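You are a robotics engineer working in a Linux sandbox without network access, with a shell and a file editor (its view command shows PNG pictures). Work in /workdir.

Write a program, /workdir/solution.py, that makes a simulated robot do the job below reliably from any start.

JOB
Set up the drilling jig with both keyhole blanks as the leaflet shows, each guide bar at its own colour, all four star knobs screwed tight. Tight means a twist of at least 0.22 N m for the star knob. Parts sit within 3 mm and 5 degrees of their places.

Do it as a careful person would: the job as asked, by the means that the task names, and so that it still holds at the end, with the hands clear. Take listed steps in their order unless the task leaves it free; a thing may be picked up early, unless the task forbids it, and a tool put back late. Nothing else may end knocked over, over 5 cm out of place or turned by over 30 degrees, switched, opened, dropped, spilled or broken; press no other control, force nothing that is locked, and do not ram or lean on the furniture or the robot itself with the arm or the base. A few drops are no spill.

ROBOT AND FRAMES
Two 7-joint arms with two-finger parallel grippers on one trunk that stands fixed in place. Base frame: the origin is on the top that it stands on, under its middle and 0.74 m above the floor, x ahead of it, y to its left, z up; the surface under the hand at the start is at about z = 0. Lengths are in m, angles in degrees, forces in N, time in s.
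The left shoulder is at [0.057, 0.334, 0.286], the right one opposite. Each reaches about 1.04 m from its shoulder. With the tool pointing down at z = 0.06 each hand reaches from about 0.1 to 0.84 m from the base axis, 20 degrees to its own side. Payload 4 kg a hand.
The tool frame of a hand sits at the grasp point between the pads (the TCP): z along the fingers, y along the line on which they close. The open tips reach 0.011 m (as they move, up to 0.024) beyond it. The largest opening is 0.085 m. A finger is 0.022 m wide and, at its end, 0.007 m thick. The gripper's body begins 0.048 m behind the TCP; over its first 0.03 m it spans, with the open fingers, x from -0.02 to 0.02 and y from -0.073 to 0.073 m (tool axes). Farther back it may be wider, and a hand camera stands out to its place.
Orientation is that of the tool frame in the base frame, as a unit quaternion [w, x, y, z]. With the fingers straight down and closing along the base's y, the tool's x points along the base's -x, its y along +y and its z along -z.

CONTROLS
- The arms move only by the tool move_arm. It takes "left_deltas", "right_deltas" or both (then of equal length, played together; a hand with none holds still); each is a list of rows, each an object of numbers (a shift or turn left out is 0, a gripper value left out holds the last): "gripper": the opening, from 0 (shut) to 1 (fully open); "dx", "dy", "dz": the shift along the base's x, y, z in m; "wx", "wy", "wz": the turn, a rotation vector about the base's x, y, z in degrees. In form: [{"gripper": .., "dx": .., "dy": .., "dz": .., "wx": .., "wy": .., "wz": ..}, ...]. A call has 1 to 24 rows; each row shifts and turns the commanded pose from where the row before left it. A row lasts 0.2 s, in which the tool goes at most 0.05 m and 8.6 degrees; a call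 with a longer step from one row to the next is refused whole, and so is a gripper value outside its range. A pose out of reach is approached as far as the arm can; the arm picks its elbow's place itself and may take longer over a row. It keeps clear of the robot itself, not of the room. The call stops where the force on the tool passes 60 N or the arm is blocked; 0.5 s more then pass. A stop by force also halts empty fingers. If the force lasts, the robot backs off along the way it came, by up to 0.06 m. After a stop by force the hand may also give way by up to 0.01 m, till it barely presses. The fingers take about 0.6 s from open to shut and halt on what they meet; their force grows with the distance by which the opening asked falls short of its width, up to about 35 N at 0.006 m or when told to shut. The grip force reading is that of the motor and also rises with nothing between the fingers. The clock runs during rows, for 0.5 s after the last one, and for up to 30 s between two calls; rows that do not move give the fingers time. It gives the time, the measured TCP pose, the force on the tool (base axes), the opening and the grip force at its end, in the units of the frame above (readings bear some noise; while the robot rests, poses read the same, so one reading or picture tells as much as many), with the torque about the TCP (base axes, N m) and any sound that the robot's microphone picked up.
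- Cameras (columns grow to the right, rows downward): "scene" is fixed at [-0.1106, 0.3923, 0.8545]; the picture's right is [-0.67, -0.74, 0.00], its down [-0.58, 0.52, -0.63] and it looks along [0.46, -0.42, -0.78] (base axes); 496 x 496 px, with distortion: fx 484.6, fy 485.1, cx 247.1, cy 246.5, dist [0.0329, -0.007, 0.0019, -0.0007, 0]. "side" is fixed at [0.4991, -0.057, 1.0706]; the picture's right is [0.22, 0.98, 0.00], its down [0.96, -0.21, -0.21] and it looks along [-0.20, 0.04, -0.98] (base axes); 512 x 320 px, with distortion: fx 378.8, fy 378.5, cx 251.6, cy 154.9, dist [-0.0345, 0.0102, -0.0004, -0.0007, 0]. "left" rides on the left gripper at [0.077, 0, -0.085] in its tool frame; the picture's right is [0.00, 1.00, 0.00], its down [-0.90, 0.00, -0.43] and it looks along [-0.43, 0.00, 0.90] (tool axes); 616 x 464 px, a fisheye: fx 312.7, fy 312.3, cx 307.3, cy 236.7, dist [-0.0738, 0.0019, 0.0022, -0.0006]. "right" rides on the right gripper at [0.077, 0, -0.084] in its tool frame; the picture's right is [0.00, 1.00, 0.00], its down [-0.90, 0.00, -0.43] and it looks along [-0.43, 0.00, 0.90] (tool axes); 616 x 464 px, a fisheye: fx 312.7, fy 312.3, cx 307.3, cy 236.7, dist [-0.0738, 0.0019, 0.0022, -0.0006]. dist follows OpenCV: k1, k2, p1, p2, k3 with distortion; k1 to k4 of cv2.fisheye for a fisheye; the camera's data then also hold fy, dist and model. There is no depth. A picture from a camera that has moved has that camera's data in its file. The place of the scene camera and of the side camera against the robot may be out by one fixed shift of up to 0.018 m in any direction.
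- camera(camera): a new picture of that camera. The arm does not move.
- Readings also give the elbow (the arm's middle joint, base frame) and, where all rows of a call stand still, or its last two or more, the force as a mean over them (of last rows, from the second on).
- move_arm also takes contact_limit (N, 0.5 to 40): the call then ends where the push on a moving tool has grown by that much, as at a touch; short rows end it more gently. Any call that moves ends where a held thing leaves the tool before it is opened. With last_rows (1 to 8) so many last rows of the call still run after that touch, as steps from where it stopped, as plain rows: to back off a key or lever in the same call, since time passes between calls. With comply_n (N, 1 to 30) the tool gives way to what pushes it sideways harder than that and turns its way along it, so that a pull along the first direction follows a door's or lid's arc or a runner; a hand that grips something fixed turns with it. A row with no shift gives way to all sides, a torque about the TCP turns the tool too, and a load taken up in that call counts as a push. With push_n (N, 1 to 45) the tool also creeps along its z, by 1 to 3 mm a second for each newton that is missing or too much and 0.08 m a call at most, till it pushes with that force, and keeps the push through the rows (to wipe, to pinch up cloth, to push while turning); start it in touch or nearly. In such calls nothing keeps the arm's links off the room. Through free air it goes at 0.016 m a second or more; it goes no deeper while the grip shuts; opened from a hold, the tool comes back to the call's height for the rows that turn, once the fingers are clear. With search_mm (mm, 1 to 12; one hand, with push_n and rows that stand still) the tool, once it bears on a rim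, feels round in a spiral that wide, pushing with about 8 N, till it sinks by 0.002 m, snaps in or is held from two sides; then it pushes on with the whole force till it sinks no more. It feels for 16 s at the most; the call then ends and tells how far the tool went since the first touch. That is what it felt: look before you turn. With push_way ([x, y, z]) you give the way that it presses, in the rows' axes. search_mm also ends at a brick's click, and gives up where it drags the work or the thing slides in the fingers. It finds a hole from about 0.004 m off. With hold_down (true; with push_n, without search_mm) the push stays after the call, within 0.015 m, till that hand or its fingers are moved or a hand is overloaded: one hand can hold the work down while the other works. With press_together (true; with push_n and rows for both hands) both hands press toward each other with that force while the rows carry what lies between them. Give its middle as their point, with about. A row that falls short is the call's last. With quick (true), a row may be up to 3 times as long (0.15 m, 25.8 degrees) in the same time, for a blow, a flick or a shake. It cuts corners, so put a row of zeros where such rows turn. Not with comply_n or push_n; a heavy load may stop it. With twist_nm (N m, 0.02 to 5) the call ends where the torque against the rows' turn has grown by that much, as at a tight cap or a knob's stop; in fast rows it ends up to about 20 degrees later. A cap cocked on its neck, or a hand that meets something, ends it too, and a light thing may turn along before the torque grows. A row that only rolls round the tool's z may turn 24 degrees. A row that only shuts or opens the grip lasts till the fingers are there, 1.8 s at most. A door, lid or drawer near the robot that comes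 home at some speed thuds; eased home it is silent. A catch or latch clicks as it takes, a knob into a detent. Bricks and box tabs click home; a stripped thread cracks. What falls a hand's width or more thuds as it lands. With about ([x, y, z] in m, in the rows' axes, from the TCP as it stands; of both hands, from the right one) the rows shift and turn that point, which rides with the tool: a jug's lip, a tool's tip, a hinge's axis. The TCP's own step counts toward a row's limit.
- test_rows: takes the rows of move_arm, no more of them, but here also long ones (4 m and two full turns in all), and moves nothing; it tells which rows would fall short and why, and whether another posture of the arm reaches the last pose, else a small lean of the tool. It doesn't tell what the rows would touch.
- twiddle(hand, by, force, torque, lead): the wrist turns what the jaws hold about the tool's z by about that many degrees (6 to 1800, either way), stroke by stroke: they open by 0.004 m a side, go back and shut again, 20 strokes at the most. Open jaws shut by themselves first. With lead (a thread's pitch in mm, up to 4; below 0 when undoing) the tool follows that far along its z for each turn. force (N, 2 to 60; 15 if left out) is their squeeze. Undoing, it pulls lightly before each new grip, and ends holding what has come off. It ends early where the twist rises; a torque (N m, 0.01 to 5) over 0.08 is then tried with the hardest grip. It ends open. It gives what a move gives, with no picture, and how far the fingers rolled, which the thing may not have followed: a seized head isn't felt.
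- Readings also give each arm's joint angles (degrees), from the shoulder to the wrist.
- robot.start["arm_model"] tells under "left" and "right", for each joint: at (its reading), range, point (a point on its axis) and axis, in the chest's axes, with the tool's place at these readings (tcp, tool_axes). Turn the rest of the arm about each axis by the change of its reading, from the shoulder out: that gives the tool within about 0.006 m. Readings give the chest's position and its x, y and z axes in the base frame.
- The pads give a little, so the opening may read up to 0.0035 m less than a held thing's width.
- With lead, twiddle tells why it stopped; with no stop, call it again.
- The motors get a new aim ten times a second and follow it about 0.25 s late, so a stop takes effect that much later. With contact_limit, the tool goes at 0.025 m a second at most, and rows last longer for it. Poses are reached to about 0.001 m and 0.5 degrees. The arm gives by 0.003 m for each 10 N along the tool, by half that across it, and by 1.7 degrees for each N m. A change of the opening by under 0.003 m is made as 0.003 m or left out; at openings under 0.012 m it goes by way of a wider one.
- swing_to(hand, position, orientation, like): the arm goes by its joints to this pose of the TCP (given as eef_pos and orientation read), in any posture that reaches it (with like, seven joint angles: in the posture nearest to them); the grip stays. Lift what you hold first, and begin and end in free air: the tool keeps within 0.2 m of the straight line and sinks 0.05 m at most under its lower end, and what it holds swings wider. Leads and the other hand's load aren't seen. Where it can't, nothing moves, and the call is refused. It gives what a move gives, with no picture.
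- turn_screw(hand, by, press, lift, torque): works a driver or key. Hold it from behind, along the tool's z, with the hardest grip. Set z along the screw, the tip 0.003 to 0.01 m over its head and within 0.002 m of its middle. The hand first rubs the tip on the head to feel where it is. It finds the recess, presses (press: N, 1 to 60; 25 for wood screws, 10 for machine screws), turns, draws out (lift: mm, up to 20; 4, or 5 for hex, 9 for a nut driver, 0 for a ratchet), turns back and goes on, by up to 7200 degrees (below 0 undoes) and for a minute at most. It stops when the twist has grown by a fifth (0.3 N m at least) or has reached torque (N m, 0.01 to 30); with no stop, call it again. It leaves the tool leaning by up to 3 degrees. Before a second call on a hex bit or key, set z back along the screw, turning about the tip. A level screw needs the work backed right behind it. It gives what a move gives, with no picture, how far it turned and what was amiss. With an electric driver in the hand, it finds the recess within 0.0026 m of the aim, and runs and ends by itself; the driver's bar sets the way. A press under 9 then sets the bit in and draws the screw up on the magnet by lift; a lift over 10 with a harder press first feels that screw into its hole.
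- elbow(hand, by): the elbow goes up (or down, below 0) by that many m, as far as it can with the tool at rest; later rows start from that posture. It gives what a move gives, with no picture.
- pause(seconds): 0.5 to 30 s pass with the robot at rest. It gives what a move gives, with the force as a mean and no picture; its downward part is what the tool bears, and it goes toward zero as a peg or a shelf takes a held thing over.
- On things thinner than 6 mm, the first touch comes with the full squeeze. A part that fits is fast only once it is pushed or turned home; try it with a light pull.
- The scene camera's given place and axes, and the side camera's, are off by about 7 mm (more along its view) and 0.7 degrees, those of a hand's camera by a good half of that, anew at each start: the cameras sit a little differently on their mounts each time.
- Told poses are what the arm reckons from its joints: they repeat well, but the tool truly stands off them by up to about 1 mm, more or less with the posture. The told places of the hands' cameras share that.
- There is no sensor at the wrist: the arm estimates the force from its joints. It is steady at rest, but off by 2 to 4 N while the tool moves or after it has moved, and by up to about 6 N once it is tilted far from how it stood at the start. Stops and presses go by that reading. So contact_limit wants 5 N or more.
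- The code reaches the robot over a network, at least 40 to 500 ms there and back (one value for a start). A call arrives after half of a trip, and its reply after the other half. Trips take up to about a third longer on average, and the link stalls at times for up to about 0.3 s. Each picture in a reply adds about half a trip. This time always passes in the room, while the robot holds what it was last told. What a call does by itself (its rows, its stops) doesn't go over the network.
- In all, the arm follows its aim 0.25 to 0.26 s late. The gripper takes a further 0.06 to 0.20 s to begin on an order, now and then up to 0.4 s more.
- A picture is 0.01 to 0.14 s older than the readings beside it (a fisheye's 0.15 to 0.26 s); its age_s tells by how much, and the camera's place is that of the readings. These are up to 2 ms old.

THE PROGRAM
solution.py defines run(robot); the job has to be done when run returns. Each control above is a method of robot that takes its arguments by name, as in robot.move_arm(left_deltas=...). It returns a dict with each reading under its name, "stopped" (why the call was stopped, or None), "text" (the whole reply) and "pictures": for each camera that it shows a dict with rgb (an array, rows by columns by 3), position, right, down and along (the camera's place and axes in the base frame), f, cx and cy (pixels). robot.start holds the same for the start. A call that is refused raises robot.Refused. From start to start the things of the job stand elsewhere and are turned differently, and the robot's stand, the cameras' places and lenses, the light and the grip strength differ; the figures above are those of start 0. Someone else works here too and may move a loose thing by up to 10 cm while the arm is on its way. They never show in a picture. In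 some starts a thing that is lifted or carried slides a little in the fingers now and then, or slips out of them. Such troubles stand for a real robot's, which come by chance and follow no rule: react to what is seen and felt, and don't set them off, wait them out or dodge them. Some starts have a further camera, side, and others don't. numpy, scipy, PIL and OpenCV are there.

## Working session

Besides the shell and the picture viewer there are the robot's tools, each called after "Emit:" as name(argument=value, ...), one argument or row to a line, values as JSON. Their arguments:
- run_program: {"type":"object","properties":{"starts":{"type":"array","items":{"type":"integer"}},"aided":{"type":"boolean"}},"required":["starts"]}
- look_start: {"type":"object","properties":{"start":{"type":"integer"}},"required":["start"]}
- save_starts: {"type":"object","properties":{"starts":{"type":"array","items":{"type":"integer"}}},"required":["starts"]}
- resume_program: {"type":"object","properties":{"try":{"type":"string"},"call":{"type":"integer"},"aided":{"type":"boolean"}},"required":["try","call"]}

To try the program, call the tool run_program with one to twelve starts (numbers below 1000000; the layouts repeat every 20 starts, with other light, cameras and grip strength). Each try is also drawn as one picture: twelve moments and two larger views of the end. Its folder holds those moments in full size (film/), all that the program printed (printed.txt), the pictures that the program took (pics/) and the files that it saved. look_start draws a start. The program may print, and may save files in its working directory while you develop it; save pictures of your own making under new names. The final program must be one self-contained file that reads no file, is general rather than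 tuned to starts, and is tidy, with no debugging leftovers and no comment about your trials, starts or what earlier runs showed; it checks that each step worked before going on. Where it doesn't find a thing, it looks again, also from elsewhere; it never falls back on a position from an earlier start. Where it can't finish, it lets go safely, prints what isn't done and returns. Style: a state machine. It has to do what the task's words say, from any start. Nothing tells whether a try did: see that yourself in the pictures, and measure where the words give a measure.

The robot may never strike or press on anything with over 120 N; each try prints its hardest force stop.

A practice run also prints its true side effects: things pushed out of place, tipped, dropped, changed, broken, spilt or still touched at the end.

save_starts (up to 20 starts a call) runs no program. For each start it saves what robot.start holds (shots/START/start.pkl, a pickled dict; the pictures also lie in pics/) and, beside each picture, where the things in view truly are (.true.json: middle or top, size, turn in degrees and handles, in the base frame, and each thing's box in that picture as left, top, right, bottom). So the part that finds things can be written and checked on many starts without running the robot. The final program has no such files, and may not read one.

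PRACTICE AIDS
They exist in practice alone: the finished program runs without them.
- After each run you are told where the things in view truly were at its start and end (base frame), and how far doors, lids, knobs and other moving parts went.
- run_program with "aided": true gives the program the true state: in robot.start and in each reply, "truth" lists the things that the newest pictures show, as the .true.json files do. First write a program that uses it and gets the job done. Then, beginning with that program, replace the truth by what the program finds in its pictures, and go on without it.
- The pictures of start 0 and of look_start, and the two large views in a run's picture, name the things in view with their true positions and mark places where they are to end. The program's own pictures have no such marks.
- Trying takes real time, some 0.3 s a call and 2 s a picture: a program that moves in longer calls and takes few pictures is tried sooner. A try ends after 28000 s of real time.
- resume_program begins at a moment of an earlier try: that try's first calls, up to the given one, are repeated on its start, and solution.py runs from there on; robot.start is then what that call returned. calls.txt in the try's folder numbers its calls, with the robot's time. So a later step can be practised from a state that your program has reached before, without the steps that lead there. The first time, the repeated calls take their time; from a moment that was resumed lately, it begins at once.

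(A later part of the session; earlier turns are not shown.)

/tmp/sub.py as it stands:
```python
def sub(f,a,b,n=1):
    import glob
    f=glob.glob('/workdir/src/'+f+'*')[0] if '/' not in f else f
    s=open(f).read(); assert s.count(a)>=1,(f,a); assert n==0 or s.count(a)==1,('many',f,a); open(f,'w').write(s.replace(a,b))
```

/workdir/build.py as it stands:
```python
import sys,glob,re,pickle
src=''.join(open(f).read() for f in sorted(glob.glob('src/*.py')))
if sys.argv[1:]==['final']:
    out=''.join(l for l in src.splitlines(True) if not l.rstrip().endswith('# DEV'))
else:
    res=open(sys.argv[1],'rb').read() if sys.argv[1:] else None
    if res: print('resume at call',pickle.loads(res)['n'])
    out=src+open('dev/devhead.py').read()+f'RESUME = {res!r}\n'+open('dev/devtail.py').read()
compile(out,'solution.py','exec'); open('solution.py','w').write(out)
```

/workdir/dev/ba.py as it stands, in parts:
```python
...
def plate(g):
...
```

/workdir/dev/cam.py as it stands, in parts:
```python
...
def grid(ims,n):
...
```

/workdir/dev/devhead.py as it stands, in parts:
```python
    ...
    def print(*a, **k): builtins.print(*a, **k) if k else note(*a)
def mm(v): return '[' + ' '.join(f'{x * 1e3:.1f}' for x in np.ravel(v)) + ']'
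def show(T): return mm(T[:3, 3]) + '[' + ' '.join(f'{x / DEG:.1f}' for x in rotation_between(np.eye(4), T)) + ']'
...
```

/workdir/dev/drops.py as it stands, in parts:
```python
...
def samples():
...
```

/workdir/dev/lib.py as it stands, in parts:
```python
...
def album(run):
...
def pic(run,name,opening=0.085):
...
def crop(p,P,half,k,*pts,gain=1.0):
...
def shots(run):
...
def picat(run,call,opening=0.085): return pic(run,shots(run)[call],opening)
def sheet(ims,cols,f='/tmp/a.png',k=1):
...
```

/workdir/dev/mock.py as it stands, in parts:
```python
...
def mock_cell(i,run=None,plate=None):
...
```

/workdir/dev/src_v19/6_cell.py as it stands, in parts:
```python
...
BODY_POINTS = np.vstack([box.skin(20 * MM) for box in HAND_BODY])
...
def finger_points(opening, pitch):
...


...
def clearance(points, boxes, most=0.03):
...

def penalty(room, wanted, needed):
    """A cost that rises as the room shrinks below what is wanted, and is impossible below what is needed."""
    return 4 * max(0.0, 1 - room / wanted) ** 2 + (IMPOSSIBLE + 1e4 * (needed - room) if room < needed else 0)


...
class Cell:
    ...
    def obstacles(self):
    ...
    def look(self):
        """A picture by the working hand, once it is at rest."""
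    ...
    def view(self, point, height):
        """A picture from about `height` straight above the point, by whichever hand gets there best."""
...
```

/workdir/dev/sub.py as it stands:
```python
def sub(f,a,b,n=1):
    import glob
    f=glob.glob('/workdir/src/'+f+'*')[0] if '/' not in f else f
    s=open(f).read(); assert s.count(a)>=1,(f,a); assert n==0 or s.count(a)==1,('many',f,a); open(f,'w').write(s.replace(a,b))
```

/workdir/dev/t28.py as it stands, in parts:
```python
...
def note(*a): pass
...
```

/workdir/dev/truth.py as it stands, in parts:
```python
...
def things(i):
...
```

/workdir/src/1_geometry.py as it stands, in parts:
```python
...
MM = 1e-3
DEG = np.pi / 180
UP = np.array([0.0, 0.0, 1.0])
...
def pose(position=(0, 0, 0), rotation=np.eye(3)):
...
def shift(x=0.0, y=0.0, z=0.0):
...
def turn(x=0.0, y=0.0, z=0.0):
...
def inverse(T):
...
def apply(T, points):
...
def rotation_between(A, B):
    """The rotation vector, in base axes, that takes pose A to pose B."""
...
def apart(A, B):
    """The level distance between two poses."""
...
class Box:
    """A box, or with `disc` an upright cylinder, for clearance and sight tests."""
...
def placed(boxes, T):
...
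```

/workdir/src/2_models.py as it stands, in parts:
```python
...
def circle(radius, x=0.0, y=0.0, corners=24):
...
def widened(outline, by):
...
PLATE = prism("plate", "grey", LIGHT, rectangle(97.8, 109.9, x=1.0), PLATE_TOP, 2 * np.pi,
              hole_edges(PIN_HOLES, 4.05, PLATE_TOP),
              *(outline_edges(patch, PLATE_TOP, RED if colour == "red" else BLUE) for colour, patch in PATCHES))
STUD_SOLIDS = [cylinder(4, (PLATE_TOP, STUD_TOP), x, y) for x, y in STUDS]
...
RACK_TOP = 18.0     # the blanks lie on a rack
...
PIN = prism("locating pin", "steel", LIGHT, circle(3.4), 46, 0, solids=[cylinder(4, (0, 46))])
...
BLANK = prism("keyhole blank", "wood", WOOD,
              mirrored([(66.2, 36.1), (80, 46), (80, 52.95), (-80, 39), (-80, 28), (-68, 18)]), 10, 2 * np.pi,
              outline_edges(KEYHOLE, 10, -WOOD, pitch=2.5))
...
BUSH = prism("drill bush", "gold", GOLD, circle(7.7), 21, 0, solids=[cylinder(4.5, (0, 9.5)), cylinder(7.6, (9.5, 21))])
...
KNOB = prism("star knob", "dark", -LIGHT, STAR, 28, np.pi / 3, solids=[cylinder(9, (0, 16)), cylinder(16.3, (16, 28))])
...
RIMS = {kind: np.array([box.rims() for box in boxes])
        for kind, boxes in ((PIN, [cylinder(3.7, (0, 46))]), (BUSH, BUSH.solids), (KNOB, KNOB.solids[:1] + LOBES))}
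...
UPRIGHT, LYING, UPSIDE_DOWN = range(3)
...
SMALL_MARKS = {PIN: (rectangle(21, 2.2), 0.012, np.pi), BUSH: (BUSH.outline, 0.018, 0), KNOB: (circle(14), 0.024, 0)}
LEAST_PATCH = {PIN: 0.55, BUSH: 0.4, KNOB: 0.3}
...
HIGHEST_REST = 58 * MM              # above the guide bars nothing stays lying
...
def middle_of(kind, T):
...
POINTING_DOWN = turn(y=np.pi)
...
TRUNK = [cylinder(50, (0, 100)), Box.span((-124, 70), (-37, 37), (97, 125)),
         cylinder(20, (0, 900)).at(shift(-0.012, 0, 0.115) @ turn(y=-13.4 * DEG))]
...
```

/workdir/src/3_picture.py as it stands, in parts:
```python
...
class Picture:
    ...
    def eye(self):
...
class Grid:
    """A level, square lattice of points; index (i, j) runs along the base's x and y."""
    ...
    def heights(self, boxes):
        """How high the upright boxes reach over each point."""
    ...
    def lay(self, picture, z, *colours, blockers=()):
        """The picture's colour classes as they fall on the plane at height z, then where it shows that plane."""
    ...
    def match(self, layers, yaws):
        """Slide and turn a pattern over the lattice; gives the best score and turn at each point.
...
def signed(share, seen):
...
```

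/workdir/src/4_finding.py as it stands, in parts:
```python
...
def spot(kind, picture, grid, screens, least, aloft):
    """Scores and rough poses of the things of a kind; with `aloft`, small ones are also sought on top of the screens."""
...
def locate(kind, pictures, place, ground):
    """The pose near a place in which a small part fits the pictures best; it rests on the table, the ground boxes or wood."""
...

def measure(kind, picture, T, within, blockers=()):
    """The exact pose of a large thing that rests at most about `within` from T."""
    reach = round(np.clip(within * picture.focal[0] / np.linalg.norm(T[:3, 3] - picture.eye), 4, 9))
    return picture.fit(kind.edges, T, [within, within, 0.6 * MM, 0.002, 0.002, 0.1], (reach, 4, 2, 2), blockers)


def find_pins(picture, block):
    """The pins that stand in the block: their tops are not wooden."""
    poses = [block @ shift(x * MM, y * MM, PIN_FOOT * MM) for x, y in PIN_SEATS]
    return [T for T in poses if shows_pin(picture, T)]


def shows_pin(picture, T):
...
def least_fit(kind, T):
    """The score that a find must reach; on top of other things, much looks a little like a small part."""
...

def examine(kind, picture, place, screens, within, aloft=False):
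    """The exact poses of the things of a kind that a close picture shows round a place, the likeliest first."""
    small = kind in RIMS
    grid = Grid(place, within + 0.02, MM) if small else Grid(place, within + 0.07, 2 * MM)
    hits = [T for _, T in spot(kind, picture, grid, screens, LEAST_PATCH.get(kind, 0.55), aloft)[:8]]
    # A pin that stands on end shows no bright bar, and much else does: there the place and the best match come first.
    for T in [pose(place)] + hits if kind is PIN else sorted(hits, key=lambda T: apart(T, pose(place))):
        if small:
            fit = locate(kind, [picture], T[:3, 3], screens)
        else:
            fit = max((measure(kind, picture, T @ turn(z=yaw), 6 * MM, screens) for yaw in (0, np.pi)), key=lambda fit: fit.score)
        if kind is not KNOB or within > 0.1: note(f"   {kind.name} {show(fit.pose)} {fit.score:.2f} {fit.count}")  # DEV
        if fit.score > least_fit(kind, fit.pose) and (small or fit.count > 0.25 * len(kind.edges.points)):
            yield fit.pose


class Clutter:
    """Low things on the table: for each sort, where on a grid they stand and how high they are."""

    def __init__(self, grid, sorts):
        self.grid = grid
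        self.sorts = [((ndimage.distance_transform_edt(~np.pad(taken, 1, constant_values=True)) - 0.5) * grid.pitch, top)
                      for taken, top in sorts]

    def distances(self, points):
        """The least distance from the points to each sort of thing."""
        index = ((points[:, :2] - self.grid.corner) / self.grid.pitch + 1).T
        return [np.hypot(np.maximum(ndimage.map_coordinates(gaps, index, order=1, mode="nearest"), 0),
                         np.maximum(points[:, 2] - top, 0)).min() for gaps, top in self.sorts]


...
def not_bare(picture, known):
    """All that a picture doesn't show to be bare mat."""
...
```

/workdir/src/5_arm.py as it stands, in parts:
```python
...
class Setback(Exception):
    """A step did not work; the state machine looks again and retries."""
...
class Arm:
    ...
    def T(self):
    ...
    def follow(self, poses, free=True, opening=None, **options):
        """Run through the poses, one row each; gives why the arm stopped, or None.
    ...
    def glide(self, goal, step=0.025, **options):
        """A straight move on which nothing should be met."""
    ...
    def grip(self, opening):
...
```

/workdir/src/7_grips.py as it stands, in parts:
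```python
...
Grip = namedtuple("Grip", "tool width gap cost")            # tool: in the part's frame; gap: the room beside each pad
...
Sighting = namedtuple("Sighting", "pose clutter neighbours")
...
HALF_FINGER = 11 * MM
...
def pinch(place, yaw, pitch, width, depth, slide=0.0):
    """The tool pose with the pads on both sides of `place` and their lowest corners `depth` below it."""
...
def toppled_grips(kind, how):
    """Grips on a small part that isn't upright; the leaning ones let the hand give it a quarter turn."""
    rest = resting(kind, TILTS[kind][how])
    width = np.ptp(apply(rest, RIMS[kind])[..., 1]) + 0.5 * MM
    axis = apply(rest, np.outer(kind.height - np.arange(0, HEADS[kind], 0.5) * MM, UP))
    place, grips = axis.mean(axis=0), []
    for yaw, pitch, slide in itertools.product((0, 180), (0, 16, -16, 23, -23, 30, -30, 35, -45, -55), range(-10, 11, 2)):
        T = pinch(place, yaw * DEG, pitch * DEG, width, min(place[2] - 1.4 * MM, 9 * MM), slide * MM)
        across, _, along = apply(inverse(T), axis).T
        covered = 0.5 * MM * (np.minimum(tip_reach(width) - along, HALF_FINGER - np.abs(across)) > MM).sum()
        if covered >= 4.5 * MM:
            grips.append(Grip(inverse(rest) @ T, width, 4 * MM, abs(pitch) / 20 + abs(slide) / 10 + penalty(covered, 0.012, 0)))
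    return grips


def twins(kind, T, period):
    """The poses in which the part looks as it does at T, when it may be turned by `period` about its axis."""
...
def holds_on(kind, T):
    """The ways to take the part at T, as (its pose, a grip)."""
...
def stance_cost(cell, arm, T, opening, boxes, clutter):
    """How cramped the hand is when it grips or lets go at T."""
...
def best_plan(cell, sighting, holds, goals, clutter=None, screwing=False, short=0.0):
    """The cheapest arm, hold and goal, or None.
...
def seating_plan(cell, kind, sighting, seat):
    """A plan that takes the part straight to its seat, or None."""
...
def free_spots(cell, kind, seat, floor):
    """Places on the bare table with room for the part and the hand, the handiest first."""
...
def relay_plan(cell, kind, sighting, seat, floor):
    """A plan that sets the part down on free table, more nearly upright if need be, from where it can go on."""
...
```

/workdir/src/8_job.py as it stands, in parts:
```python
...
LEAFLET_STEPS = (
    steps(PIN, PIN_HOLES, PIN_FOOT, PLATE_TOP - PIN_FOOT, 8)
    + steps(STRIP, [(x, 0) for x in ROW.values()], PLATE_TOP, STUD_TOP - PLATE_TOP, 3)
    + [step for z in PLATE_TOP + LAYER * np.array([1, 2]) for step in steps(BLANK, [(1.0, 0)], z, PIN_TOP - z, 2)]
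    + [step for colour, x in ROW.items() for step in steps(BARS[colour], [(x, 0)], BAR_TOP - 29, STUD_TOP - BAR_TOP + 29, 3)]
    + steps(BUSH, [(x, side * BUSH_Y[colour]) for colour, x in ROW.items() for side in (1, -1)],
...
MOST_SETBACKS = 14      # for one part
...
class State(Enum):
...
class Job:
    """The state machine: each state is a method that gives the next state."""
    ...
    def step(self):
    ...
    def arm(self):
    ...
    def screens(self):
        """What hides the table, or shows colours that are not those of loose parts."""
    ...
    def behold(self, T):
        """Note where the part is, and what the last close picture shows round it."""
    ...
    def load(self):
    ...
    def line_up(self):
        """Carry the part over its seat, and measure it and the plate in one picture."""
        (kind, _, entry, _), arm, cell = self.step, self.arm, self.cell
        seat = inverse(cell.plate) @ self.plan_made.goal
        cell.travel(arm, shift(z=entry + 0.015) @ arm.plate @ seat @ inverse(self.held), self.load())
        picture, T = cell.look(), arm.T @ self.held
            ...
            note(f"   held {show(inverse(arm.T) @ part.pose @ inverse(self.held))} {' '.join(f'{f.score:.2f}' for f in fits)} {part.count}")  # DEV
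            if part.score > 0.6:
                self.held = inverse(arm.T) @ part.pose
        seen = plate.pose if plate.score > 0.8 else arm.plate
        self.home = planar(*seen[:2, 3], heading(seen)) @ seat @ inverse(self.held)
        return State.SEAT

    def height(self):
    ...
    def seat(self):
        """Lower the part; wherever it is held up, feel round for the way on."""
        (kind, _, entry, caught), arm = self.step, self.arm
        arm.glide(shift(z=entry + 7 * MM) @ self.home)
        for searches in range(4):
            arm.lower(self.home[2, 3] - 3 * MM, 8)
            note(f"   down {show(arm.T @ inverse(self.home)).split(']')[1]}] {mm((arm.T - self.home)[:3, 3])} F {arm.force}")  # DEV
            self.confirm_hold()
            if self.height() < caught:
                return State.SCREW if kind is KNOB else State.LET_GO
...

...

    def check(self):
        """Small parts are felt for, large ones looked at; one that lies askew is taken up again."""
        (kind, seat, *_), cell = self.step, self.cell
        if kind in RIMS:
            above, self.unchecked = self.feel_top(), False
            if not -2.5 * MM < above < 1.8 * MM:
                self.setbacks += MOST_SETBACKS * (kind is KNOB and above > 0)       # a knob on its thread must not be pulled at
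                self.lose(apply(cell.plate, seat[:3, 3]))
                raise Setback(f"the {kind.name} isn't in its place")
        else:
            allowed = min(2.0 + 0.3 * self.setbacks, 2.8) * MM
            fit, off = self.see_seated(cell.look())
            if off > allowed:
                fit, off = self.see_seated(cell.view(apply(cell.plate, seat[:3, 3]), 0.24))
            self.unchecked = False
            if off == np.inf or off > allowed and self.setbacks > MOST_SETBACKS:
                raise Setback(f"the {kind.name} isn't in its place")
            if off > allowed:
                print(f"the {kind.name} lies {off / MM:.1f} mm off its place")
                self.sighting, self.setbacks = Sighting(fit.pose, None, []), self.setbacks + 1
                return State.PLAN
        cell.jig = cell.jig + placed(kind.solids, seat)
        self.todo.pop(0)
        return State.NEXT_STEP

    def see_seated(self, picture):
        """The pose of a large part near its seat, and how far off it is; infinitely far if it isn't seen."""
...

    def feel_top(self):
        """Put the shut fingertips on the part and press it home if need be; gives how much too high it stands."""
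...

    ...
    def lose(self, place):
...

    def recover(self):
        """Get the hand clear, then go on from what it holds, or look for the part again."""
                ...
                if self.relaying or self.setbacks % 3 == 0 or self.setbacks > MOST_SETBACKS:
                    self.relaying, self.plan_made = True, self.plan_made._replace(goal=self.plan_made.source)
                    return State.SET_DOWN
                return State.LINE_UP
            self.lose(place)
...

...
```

```bash
cd /workdir && cat > /tmp/ed.py <<'E'
import sys; sys.path.insert(0,'dev')
from sub import sub
sub('4','''    """Scores and rough poses of the things of a kind; with `aloft`, small ones are also sought on top of the screens."""
    level = RACK_TOP * MM * (kind is BLANK)
    outline, z, period = kind.outline, level + kind.height, kind.period
    if kind in RIMS:
        outline, z, period = SMALL_MARKS[kind]
        z = z + np.minimum(grid.heights(screens), HIGHEST_REST) * aloft
    share, seen = grid.lay(picture, z, kind.colour, blockers=screens)
    layers = [(signed(share, seen), [outline], [widened(outline, 7)])]
    hits = grid.peaks(*grid.match(layers, np.arange(0, period or DEG, 4 * DEG)), least,
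                      max(0.012, 0.9 * np.ptp(outline, axis=0).min() * MM))
    return [(score, shift(z=level) @ T) for score, T in hits]
''','''    """Scores and rough poses of the things of a kind, best first; `aloft` ones may lie on top of other things."""
    outline, z, period = SMALL_MARKS.get(kind, (kind.outline, kind.height, kind.period))
    levels, hits = [RACK_TOP * MM * (kind is BLANK)], []
    if aloft and kind in RIMS:
        z = z + np.minimum(grid.heights(screens), HIGHEST_REST)
    elif aloft:
        levels = np.arange(0, HIGHEST_REST, RACK_TOP * MM)
    for level in levels:
        share, seen = grid.lay(picture, level + z, kind.colour, blockers=screens)
        layers = [(signed(share, seen), [outline], [widened(outline, 7)])]
        peaks = grid.peaks(*grid.match(layers, np.arange(0, period or DEG, 4 * DEG)), least,
                           max(0.012, 0.9 * np.ptp(outline, axis=0).min() * MM))
        hits += [(score, shift(z=level) @ T) for score, T in peaks]
    return sorted(hits, key=lambda hit: -hit[0])
''')
E
python3 /tmp/ed.py; cat dev/drops.py; grep -h -A3 -E "^== (keyhole|backing|red|blue)" runs/020_start40/notes.txt | head -40
```

```text
import sys;sys.path.insert(0,'dev')
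from lib import *
KINDS={k.name:k for k in (PIN,BUSH,KNOB,STRIP,BLANK,*BARS.values())}
def samples():
    out=[]
    for d in sorted(glob.glob('runs/020_*')):
        run=d[5:]; S=pickle.load(open(d+'/shots.pkl','rb'))
        fs=sorted((f for f in glob.glob(d+'/pics/*_*t.png') if '/000_' not in f),key=lambda f:int(os.path.basename(f).split('_')[0]))
        for k in range(0,len(S),3):
            name,where,place,_,_=S[k+1]; tr={}
            for s in S[k:k+3]:
                for t in s[4]:
                    if t['name']==name: tr[tuple(t['centre'])]=t
            t=min(tr.values(),key=lambda t:np.linalg.norm(np.array(t['centre'][:2])-place[:2])) if tr else None
            out.append(dict(run=run,kind=KINDS[name],where=where,place=place,truth=t,files=[os.path.basename(fs[s[3]])[:-4] for s in S[k:k+3]],all=S[k+1][4]))
    return out
if __name__=='__main__':
    A=samples()
    for kn in ('locating pin','drill bush','star knob','bar','blank','strip'):
        print(kn,' '.join(f"{i}:{s['where'][0]}"+(f"{np.linalg.norm(np.array(s['truth']['centre'][:2])-s['place'][:2])*1e3:.0f}/z{s['truth']['centre'][2]*1e3:.0f}/t{s['truth']['tilt']:.0f}" if s['truth'] else '?') for i,s in enumerate(A) if kn in s['kind'].name))
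    for kn,f in (('pin','/tmp/a.png'),('bush','/tmp/b.png'),('knob','/tmp/c.png')):
        ims=[]
        for i,s in enumerate(A):
            if kn in s['kind'].name:
                p=pic(s['run'],s['files'][1]); P=np.array(s['truth']['centre']) if s['truth'] and np.linalg.norm(np.array(s['truth']['centre'][:2])-s['place'][:2])<0.01 else s['place']
                im=crop(p,P,55,2,gain=1.3); cv2.putText(im,str(i),(3,14),0,0.5,(0,255,0)); ims.append(im)
        cv2.imwrite(f,tile(ims,6)[...,::-1])
== red guide bar near
   red guide bar [390.0 -254.7 -0.4][-0.0 -0.0 0.1] 0.91 edge 0.98 202
   plan right cost 0.2 grip [-0.0 -0.0 44.7][0.0 -0.0 90.0]
   again [-0.2 0.3 -0.5][0.0 -0.0 -0.0] 0.97 202
--
== keyhole blank near
   keyhole blank [298.8 183.2 17.5][0.0 -0.0 0.4] 0.87 edge 0.99 167
   keyhole blank [298.1 306.9 17.2][-0.0 -0.0 -179.6] 0.66 edge 0.98 99
   plan right cost 0.2 grip [-4.2 -25.9 26.8][0.0 -0.0 175.0]
--
== blue guide bar near
   blue guide bar [339.2 -249.6 -0.3][-0.0 0.0 -0.2] 0.91 edge 0.74 202
skipped State.MAKE_ROOM
== backing strip near
   backing strip [209.3 -243.1 -0.3][0.0 -0.0 1.8] 0.85 edge 0.97 156
   backing strip [270.0 -264.9 -0.5][0.0 0.0 2.1] 0.81 edge 0.99 109
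   plan left cost 3.7 grip [-0.0 -0.0 25.3][0.0 -0.0 90.0]
```

```bash
cd /workdir && cat > /tmp/ed.py <<'E'
import sys; sys.path.insert(0,'dev')
from sub import sub
sub('4','''def measure(kind, picture, T, within, blockers=()):
    """The exact pose of a large thing that rests at most about `within` from T."""
    reach = round(np.clip(within * picture.focal[0] / np.linalg.norm(T[:3, 3] - picture.eye), 4, 9))
    return picture.fit(kind.edges, T, [within, within, 0.6 * MM, 0.002, 0.002, 0.1], (reach, 4, 2, 2), blockers)
''','''def measure(kind, picture, T, within, blockers=()):
    """The exact pose of a large thing that rests at most about `within` from T."""
    reach = round(np.clip(within * picture.focal[0] / np.linalg.norm(T[:3, 3] - picture.eye), 4, 9))
    return picture.fit(kind.edges, T, [within, within, 0.6 * MM, 0.002, 0.002, 0.1], (reach, 4, 2, 2), blockers)


def measure_askew(kind, picture, T, blockers):
    """The same for one whose height and tilt aren't known; so much freedom counts against the fit."""
    spread = [6 * MM, 6 * MM, 8 * MM, 0.1, 0.1 if kind is BLANK else 0.01, 0.1]
    fit = picture.fit(kind.edges, T, spread, (12, 9, 6, 4, 2, 2), blockers)
    return fit._replace(score=fit.score - 0.06)
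''')
s=open('src/4_finding.py').read()
a=s.index('def examine('); b=s.index('class Clutter')
s=s[:a]+'''def examine(kind, picture, place, screens, within, aloft=False):
    """The exact poses of the loose things of a kind that a close picture shows round a place, the likeliest first."""
    here = pose(place)
    grid = Grid(place, within + 0.02, MM) if kind in RIMS else Grid(place, within + 0.07, 2 * MM)
    hits = [T for _, T in spot(kind, picture, grid, screens, LEAST_PATCH.get(kind, 0.5), aloft)[:8]]
    if kind in RIMS:    # a pin on end shows no bright bar, and much else does: there the place and the best match come first
        hits = [here] + hits if kind is PIN else sorted(hits, key=lambda T: apart(T, here))
        fits = (locate(kind, [picture], T[:3, 3], screens) for T in hits)
    else:
        hits += [T @ turn(z=np.pi) for T in hits]
        fits = [measure(kind, picture, T, 6 * MM, screens) for T in hits]
        fits += [measure_askew(kind, picture, T, screens) for T in hits if aloft]
        fits = sorted((fit for fit in fits if fit.count > 0.25 * len(kind.edges.points)
                       and clearance(apply(fit.pose, [(kind.height - 4.5 * MM) * UP]), screens) > 0),
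                      key=lambda fit: apart(fit.pose, here) - 0.3 * fit.score)
    for fit in fits:
        if kind is not KNOB or within > 0.1: note(f"   {kind.name} {show(fit.pose)} {fit.score:.2f} {fit.count}")  # DEV
        if fit.score > least_fit(kind, fit.pose):
            yield fit.pose


'''+s[b:]
open('src/4_finding.py','w').write(s)
s=open('src/6_cell.py').read()
a=s.index('def distances('); b=s.index('def penalty')
blk=s[a:b]; open('src/6_cell.py','w').write(s[:a]+s[b:])
s=open('src/1_geometry.py').read(); open('src/1_geometry.py','w').write(s.rstrip('\n')+'\n\n\n'+blk.rstrip('\n')+'\n\n')
E
python3 /tmp/ed.py; cat > dev/t32.py <<'E'
import sys;sys.path.insert(0,'dev')
from drops import *
def scr(run,n):
    cal=pickle.load(open(f'runs/{run}/cal.pkl','rb')); jig=PLATE.solids+STUD_SOLIDS
    for s in LEAFLET_STEPS[:n]: jig=jig+placed(s.kind.solids,s.seat)
    return TRUNK+[Box(*b) for b in cal['leaflets']]+placed(jig,cal['plate'])
ims=[]
def go(kind,p,place,S,tr=None):
    t=time.time(); T=next(examine(kind,p,place,S,0.15,True),None); print('  ->',None if T is None else mm(middle_of(kind,T)),'truth',tr,f'{time.time()-t:.1f}s')
    ims.append(crop(p,place,150,1,*([apply(T,kind.edges.points)] if T is not None else [])))
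S=shots('021_start23')
for c in [c for c in S if 325<c<400][:7]:
    p=picat('021_start23',c); print(c,mm(p.eye))
    if np.hypot(p.eye[0]-.32,p.eye[1]-.08)<0.2: go(BLANK,p,np.array([.315,.09,0]),scr('021_start23',9),'320 82 50 -7')
for s in samples():
    if s['kind'] not in RIMS:
        print(s['run'],s['kind'].name); go(s['kind'],pic(s['run'],s['files'][1]),s['place'],scr(s['run'],0),s['truth'] and (s['truth']['centre'],s['truth']['tilt']))
sheet(ims,5)
E
python3 dev/t32.py | cut -c1-150
```

```text
331 [316.8 85.7 231.2]
   keyhole blank [320.0 81.1 43.9][0.1 -5.6 -7.0] 0.91 164
  -> [319.5 81.1 48.8] truth 320 82 50 -7 1.8s
335 [463.8 151.4 231.1]
   keyhole blank [472.1 180.5 -9.0][20.3 18.9 -88.0] 0.30 152
   keyhole blank [473.9 186.6 -0.3][-0.0 0.0 -87.9] 0.12 163
   keyhole blank [466.3 182.4 -21.9][12.0 -20.9 105.5] 0.07 159
   keyhole blank [474.3 183.3 -0.0][0.0 -0.0 104.9] 0.04 167
  -> None truth 320 82 50 -7 1.6s
339 [463.4 -12.5 230.6]
   keyhole blank [322.5 79.2 47.1][-1.2 -5.6 -6.9] 0.94 74
  -> [322.0 79.3 52.1] truth 320 82 50 -7 1.6s
345 [162.5 452.9 381.2]
350 [227.3 242.4 381.0]
   keyhole blank [320.0 81.9 45.0][0.1 -5.1 -7.3] 0.93 110
  -> [319.5 81.9 50.0] truth 320 82 50 -7 1.8s
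355 [151.0 -3.8 381.5]
   keyhole blank [319.7 80.2 46.7][-0.2 -5.1 -6.8] 0.89 111
  -> [319.2 80.2 51.7] truth 320 82 50 -7 1.7s
359 [498.2 196.1 381.1]
020_start40 red guide bar
   red guide bar [365.9 -257.8 -0.5][0.0 0.0 -0.2] 0.97 202
  -> [365.9 -257.8 14.0] truth ([0.366, -0.258, 0.014], 0) 1.2s
020_start40 keyhole blank
   keyhole blank [306.7 190.9 17.4][-0.0 -0.0 -0.1] 0.98 167
  -> [306.7 190.9 22.4] truth ([0.308, 0.191, 0.023], 0) 1.6s
020_start40 backing strip
   backing strip [204.5 -252.4 -0.6][-0.0 0.0 -179.6] 0.96 156
  -> [204.5 -252.4 4.4] truth ([0.204, -0.252, 0.005], 0) 1.2s
020_start42 red guide bar
   red guide bar [399.6 -159.3 -0.7][-0.0 -0.0 4.1] 0.99 202
  -> [399.6 -159.3 13.8] truth ([0.4, -0.159, 0.014], 0) 1.0s
020_start42 keyhole blank
   keyhole blank [301.6 278.9 17.3][0.0 -0.0 0.4] 0.98 167
  -> [301.6 278.9 22.3] truth ([0.302, 0.279, 0.023], 0) 1.6s
020_start42 blue guide bar
   blue guide bar [321.0 -197.9 -0.2][-0.0 0.0 -156.4] 0.86 202
  -> [321.0 -197.9 14.3] truth ([0.321, -0.199, 0.014], 0) 1.1s
020_start42 backing strip
   backing strip [232.5 -189.6 -0.6][0.0 0.0 -10.4] 0.96 156
  -> [232.5 -189.6 4.4] truth ([0.234, -0.189, 0.005], 0) 1.3s
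020_start45 red guide bar
   red guide bar [432.3 -151.4 5.4][-15.9 2.2 -15.7] 0.31 202
   red guide bar [432.2 -151.4 5.2][3.1 22.7 162.8] 0.30 202
   red guide bar [432.3 -153.3 -0.1][-0.0 -0.0 165.5] 0.29 202
   red guide bar [432.3 -153.0 0.2][-0.0 0.0 -14.5] 0.27 202
  -> None truth ([0.429, -0.154, 0.012], 90) 1.0s
020_start45 keyhole blank
   keyhole blank [300.9 289.2 17.2][-0.0 0.0 1.1] 0.99 167
  -> [300.9 289.2 22.2] truth ([0.301, 0.29, 0.023], 0) 1.6s
020_start45 backing strip
   backing strip [285.4 -147.4 -0.7][0.0 -0.0 2.1] 1.00 156
  -> [285.4 -147.4 4.3] truth ([0.286, -0.147, 0.005], 0) 1.2s
020_start49 red guide bar
   red guide bar [382.9 -273.2 -0.1][-0.0 0.0 -14.0] 0.92 202
  -> [382.9 -273.2 14.4] truth ([0.384, -0.273, 0.014], 0) 1.1s
020_start49 keyhole blank
   keyhole blank [307.0 197.4 17.5][0.0 0.0 -0.1] 0.98 167
  -> [307.0 197.4 22.5] truth ([0.308, 0.198, 0.023], 0) 1.8s
020_start49 blue guide bar
   blue guide bar [332.1 -339.4 -0.8][0.0 -0.0 1.5] 0.75 202
  -> [332.1 -339.4 13.7] truth ([0.333, -0.339, 0.014], 0) 1.3s
020_start49 backing strip
   backing strip [103.6 -206.6 -0.4][0.0 0.0 101.2] 0.99 156
  -> [103.6 -206.6 4.6] truth ([0.105, -0.206, 0.005], 0) 1.2s
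020_start53 red guide bar
   red guide bar [365.0 -152.5 0.1][0.0 0.0 -4.4] 0.29 202
   red guide bar [365.0 -152.5 0.1][0.0 -0.0 175.6] 0.29 202
   red guide bar [365.1 -151.2 0.5][-12.6 0.5 -3.2] 0.28 202
   red guide bar [365.1 -151.2 0.4][0.7 19.3 175.7] 0.28 202
  -> None truth ([0.367, -0.154, 0.012], 90) 1.0s
020_start53 keyhole blank
   keyhole blank [299.0 289.5 17.3][0.0 -0.0 -1.0] 0.99 167
  -> [299.0 289.5 22.3] truth ([0.3, 0.289, 0.023], 0) 1.8s
020_start56 red guide bar
   red guide bar [336.5 -198.6 -0.4][0.0 0.0 -174.8] 1.00 202
  -> [336.5 -198.7 14.1] truth ([0.337, -0.198, 0.014], 0) 1.2s
020_start56 keyhole blank
   keyhole blank [252.2 223.5 17.6][0.0 -0.0 0.7] 0.98 167
  -> [252.2 223.5 22.6] truth ([0.253, 0.225, 0.023], 0) 1.7s
020_start56 blue guide bar
   blue guide bar [287.6 -225.0 -0.2][-0.0 -0.0 -1.0] 0.27 202
   blue guide bar [287.6 -225.0 -0.2][-0.0 0.0 179.0] 0.27 202
   blue guide bar [287.8 -224.8 -2.8][0.0 -9.6 179.3] 0.24 202
   blue guide bar [287.8 -224.9 -2.7][6.2 0.0 -0.4] 0.24 202
  -> None truth ([0.285, -0.223, 0.012], 90) 1.1s
020_start56 backing strip
   backing strip [225.3 -203.6 -0.2][-0.0 0.0 -177.9] 0.97 156
  -> [225.3 -203.6 4.8] truth ([0.226, -0.203, 0.005], 0) 1.3s
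```

```bash
cd /workdir && cat > /tmp/ed.py <<'E'
import sys; sys.path.insert(0,'dev')
from sub import sub
sub('8','''        arm.glide(shift(z=entry + 7 * MM) @ self.home)
''','''        arm.glide(shift(z=entry + 7 * MM) @ self.home)
        if kind is BLANK:       # the pins stand loose and may lean in: circling takes it past their tops
            way = np.c_[np.tile(circle(1.5 * MM, corners=8), (6, 1)), entry + np.linspace(2 * MM, -4 * MM, 48)]
            arm.follow([shift(*point) @ self.home for point in way[:-1]] + [shift(z=way[-1, 2]) @ self.home],
                       free=False, contact_limit=12)
''')
sub('8','''            if part.score > 0.6:
                self.held = inverse(arm.T) @ part.pose
''','''            if part.score > 0.6:
                self.held = inverse(arm.T) @ part.pose
            elif part.score < 0.5 and self.setbacks < 3:
                self.put_back()
                raise Setback(f"the {kind.name} isn't held as it should be")
''')
sub('8','''                    self.relaying, self.plan_made = True, self.plan_made._replace(goal=self.plan_made.source)
                    return State.SET_DOWN
''','''                    self.put_back()
                    return State.SET_DOWN
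''')
sub('8','''    def recover(self):''','''    def put_back(self):
        self.relaying, self.plan_made = True, self.plan_made._replace(goal=self.plan_made.source)

    def recover(self):''')
sub('8','''            if off == np.inf or off > allowed and self.setbacks > MOST_SETBACKS:
                raise Setback(f"the {kind.name} isn't in its place")
            if off > allowed:
                print(f"the {kind.name} lies {off / MM:.1f} mm off its place")
                self.sighting, self.setbacks = Sighting(fit.pose, None, []), self.setbacks + 1
                return State.PLAN
''','''XXX''') if False else None
s=open('src/8_job.py').read()
a=s.index('    def check(self):'); b=s.index('    def feel_top')
s=s[:a]+'''    def check(self):
        """Small parts are felt for, large ones looked at; one that isn't in its place is sought again."""
        (kind, seat, *_), cell = self.step, self.cell
        place = apply(cell.plate, seat[:3, 3])
        if kind in RIMS:
            above = self.feel_top()
            good = -2.5 * MM < above < 1.8 * MM
            self.setbacks += MOST_SETBACKS * (kind is KNOB and above > 0 and not good)      # it must not be pulled off its thread
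        else:
            good = self.shows_seated(cell.look()) or self.shows_seated(cell.view(place, 0.24))
        self.unchecked = False
        if not good:
            self.lose(place)
            raise Setback(f"the {kind.name} isn't in its place")
        cell.jig = cell.jig + placed(kind.solids, seat)
        self.todo.pop(0)
        return State.NEXT_STEP

    def shows_seated(self, picture):
        kind, T = self.step.kind, self.arm.plate @ self.step.seat
        fit = measure(kind, picture, T, 5 * MM, placed(STUD_SOLIDS, self.arm.plate))
        note(f"   check {show(inverse(T) @ fit.pose)} {fit.score:.2f} {fit.count}")  # DEV
        off = max(apart(fit.pose, T), abs((fit.pose - T)[2, 3]) - MM, 0.04 * abs(rotation_between(T, fit.pose)[2]))
        return fit.score > 0.5 and off < min(2.0 + 0.3 * self.setbacks, 2.8) * MM

'''+s[b:]
open('src/8_job.py','w').write(s)
sub('7','''    return grips


def twins''','''    if how == LYING and kind is not KNOB:       # by both ends, where there is no room beside it
        middle = middle_of(kind, rest)
        for yaw, pitch in itertools.product((90, -90), (0, 15, -15, 30, -30)):
            T = pinch(middle, yaw * DEG, pitch * DEG, kind.height, middle[2] - 1.4 * MM, HALF_FINGER * np.sign(pitch) * -0.5)
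            grips.append(Grip(inverse(rest) @ T, kind.height, 4 * MM, 3 + abs(pitch) / 10))
    return grips


def twins''')
E
python3 /tmp/ed.py; cat > dev/t33.py <<'E'
# planning for the lying bush of start 27 from its real pictures
import sys;sys.path.insert(0,'dev')
from mock import *
run='021_start27'; c=mock_cell(7,run); c.leaflets=c.found
for s in LEAFLET_STEPS[:14]: c.jig=c.jig+placed(s.kind.solids,s.seat)
j=Job(c.robot); j.cell=c; j.todo=LEAFLET_STEPS[14:]; c.arm=c.arms[1]
j.picture=picat(run,590)
T=next(examine(BUSH,j.picture,np.array([.514,-.252,0]),j.screens(),0.15)); j.behold(T)
print([ (mm(b.T[:3,3])) for b in j.sighting.neighbours])
t=time.time(); p=best_plan(c,j.sighting,holds_on(BUSH,T),[T],j.sighting.clutter); print(time.time()-t, p and (p.cost,p.arm.name,show(p.source@p.grip.tool@POINTING_DOWN),p.grip.width))
for src,g in holds_on(BUSH,T)[-10:]:
    G=src@g.tool; f=apply(G,finger_points(round(g.width+2*g.gap,4),3*MM)); b=apply(G,BODY_POINTS)
    print(show(G@POINTING_DOWN),[round(stance_cost(c,a,G,g.width+2*g.gap,c.obstacles()+j.sighting.neighbours,j.sighting.clutter),1) for a in c.arms],mm(j.sighting.clutter.distances(f)),mm([clearance(f,c.obstacles()),clearance(f,j.sighting.neighbours),clearance(b,c.obstacles())]))
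E
python3 dev/t33.py
```

```text
   drill bush [513.8 -242.4 7.6][70.0 68.8 -70.0] 0.92 1
['[459.6 -286.9 8.0]', '[459.6 -286.9 22.0]', '[556.2 -353.9 8.0]', '[556.2 -353.9 22.0]']
1.026686429977417 None
[513.6 -252.9 25.3][-0.0 -0.0 -1.0] [np.float64(238.9), np.float64(342.2)] [65.4 0.0 115.6 148.3 149.9] [16.5 25.1 27.2]
[516.2 -252.9 27.3][-0.1 -15.0 -1.0] [np.float64(109.1), np.float64(110.3)] [59.9 0.0 110.0 147.5 148.9] [10.8 23.5 30.0]
[511.0 -252.9 27.3][0.1 15.0 -1.0] [np.float64(762.5), np.float64(920.7)] [71.4 0.0 113.7 147.5 148.9] [24.9 20.2 4.0]
[513.0 -252.9 27.6][-0.3 -30.0 -1.0] [np.float64(109.0), np.float64(1377.2)] [48.9 0.0 95.4 146.3 147.4] [12.1 16.5 29.9]
[514.2 -252.9 27.6][0.3 30.0 -1.0] [np.float64(1682.9), np.float64(1442.1)] [68.4 0.0 112.4 146.3 147.4] [15.3 19.4 -23.4]
[513.6 -252.9 25.3][0.0 -0.0 179.0] [np.float64(238.9), np.float64(109.0)] [65.4 0.0 115.6 148.3 149.9] [16.5 25.1 -9.8]
[511.0 -252.9 27.3][23.4 -0.2 177.5] [np.float64(762.5), np.float64(109.0)] [71.4 0.0 113.7 147.5 148.9] [24.9 20.2 -35.2]
[516.2 -252.9 27.3][-23.4 0.2 177.5] [np.float64(109.1), np.float64(110.2)] [59.9 0.0 110.0 147.5 148.9] [10.8 23.5 20.8]
[514.2 -252.9 27.6][46.3 -0.4 172.9] [np.float64(1682.9), np.float64(341.9)] [68.4 0.0 112.4 146.3 147.4] [15.3 19.4 -62.3]
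[513.0 -252.9 27.6][-46.3 0.4 172.9] [np.float64(109.0), np.float64(109.0)] [48.9 0.0 95.4 146.3 147.4] [12.1 16.5 30.0]
```

```bash
cd /workdir && cat > /tmp/ed.py <<'E'
import sys; sys.path.insert(0,'dev')
from sub import sub
sub('7','''    for yaw, pitch, slide in itertools.product((0, 180), (0, 16, -16, 23, -23, 30, -30, 35, -45, -55), range(-10, 11, 2)):
        T = pinch(place, yaw * DEG, pitch * DEG, width, min(place[2] - 1.4 * MM, 9 * MM), slide * MM)
''','''    for roll, yaw, pitch, slide in itertools.product((0, 11, -11) if kind is BUSH and how == LYING else (0,), (0, 180),
                                                     (0, 16, -16, 23, -23, 30, -30, 35, -45, -55), range(-10, 11, 2)):
        depth = min(place[2] - 1.4 * MM, 9 * MM) - (width / 2 + 11 * MM) * abs(roll) * DEG
        T = shift(*place) @ turn(x=roll * DEG) @ pinch(np.zeros(3), yaw * DEG, pitch * DEG, width, depth, slide * MM)
''')
sub('7','''            grips.append(Grip(inverse(rest) @ T, width, 4 * MM, abs(pitch) / 20 + abs(slide) / 10 + penalty(covered, 0.012, 0)))
''','''            cost = abs(roll) / 4 + abs(pitch) / 20 + abs(slide) / 10 + penalty(covered, 0.012, 0)
            grips.append(Grip(inverse(rest) @ T, width, 4 * MM, cost))
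''')
E
python3 /tmp/ed.py; python3 - <<'E'
s=open('/workdir/dev/t33.py').read(); s=s[:s.index('for src,g')]
s+='''
def sh(p): return p and (round(p.cost,1),p.arm.name,show(p.source@p.grip.tool@POINTING_DOWN),p.grip.width,show(p.goal))
seat=c.plate@j.step.seat
t=time.time(); print(sh(seating_plan(c,BUSH,j.sighting,seat)),time.time()-t)
_,A=album(run)
for p in A[6:14]:
    t=time.time(); floor=not_bare(p,j.screens()); print(mm(p.eye),len(free_spots(c,BUSH,seat,floor)),sh(relay_plan(c,BUSH,j.sighting,seat,floor)),round(time.time()-t))
'''
open('/workdir/dev/t33.py','w').write(s)
E
python3 dev/t33.py
```

```text
   drill bush [513.8 -242.4 7.6][70.0 68.8 -70.0] 0.92 1
['[459.6 -286.9 8.0]', '[459.6 -286.9 22.0]', '[556.2 -353.9 8.0]', '[556.2 -353.9 22.0]']
0.7474086284637451 (np.float64(3.646861677799566), 'right', '[509.4 -257.8 28.7][8.6 -8.7 -90.7]', np.float64(0.0157))
None 1.782221794128418
[159.8 -257.2 378.4] 5 (np.float64(7.1), 'right', '[509.0 -259.0 30.8][3.8 -21.2 89.6]', np.float64(0.0157), '[100.7 -37.5 7.6][-23.5 87.8 23.5]') 20
[171.0 -505.9 377.8] 5 (np.float64(7.5), 'right', '[509.0 -259.0 30.8][21.1 3.8 -88.5]', np.float64(0.0157), '[137.0 -475.6 7.6][23.5 87.8 -23.5]') 14
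[157.8 -9.5 378.7] 5 (np.float64(5.8), 'right', '[509.4 -257.8 28.7][-8.7 -8.5 88.7]', np.float64(0.0157), '[123.7 -14.8 7.6][-23.5 87.8 23.5]') 21
[463.5 -251.3 378.7] 5 (np.float64(5.8), 'left', '[509.4 -257.8 28.7][-8.7 -8.5 88.7]', np.float64(0.0157), '[268.8 -267.2 7.6][90.7 52.4 -90.7]') 10
[468.2 -503.0 379.5] 5 (np.float64(5.8), 'left', '[509.4 -257.8 28.7][-8.7 -8.5 88.7]', np.float64(0.0157), '[273.5 -268.9 7.6][90.7 52.4 -90.7]') 10
[460.3 -4.2 379.0] 5 (np.float64(3.4), 'right', '[509.4 -257.8 28.7][8.6 -8.7 -90.7]', np.float64(0.0157), '[480.0 154.8 7.6][46.7 80.9 -46.7]') 12
[160.7 214.2 378.1] 5 (np.float64(3.6), 'right', '[509.4 -257.8 28.7][8.6 -8.7 -90.7]', np.float64(0.0157), '[135.7 124.7 7.6][69.3 69.3 -69.3]') 11
[457.9 217.5 378.7] 5 (np.float64(3.4), 'right', '[509.4 -257.8 28.7][8.6 -8.7 -90.7]', np.float64(0.0157), '[427.6 126.6 7.6][46.7 80.9 -46.7]') 13
```

```bash
cd /workdir && sed -i 's/(pin block|plan/(held|locating|pin block|plan/' dev/nv && python3 build.py && python3 - <<'E'
import subprocess
print(subprocess.run('python3 -m pyflakes solution.py; awk "length>130" solution.py | grep -v DEV | head',shell=True,capture_output=True,text=True).stdout[:1500])
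E
```

```text
        """For the model's edge points in view: those points, the pixel of the nearby edge, its normal, and whether there is one."""
        plate = picture.fit(PLATE.edges, arm.plate, PLATE_PLAY, (4, 3, 2), placed(cell.jig[1:], arm.plate) + placed(kind.solids, T))
            d = {a: (f"{len(v)}rows " + ' '.join(f"{q}={sum(r.get(q, 0) for r in v) * (1e3 if q[0] == 'd' else 1):.1f}" for q in ROW_KEYS) + f" g={v[0].get('gripper')}" if a.endswith('deltas') else np.round(v, 3).tolist() if isinstance(v, (list, float)) else v) for a, v in k.items()}
            h = k.get('hand') or k.get('camera') or ('left' if 'left_deltas' in k else 'right' if 'right_deltas' in k else getattr(s, '__dict__').get('h', 'left')); s.h = h
                print(s.n, f"t={r['clock']}", name, d, '->', mm(r[h + '_eef_pos']), 'F', r[h + '_wrist_force'], 'M', r[h + '_ft_torque'], 'open', r[h + '_opening'], 'q', r[h + '_joint angles'], extra, file=s.f, flush=True)
            d = dict(n=r.n, state=state.name, todo=len(job.todo), plate=job.cell.plate, leaflets=[(b.T, b.half) for b in job.cell.leaflets],
                     arms={a.name: dict(mount=a.mount, grey=a.grey, plate=a.plate, parked=a.parked, calibrated=a.calibrated) for a in job.cell.arms},
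                     arm=job.cell.arm.name, mount={a.name: a.mount for a in job.cell.arms}, grey={a.name: a.grey for a in job.cell.arms})
```

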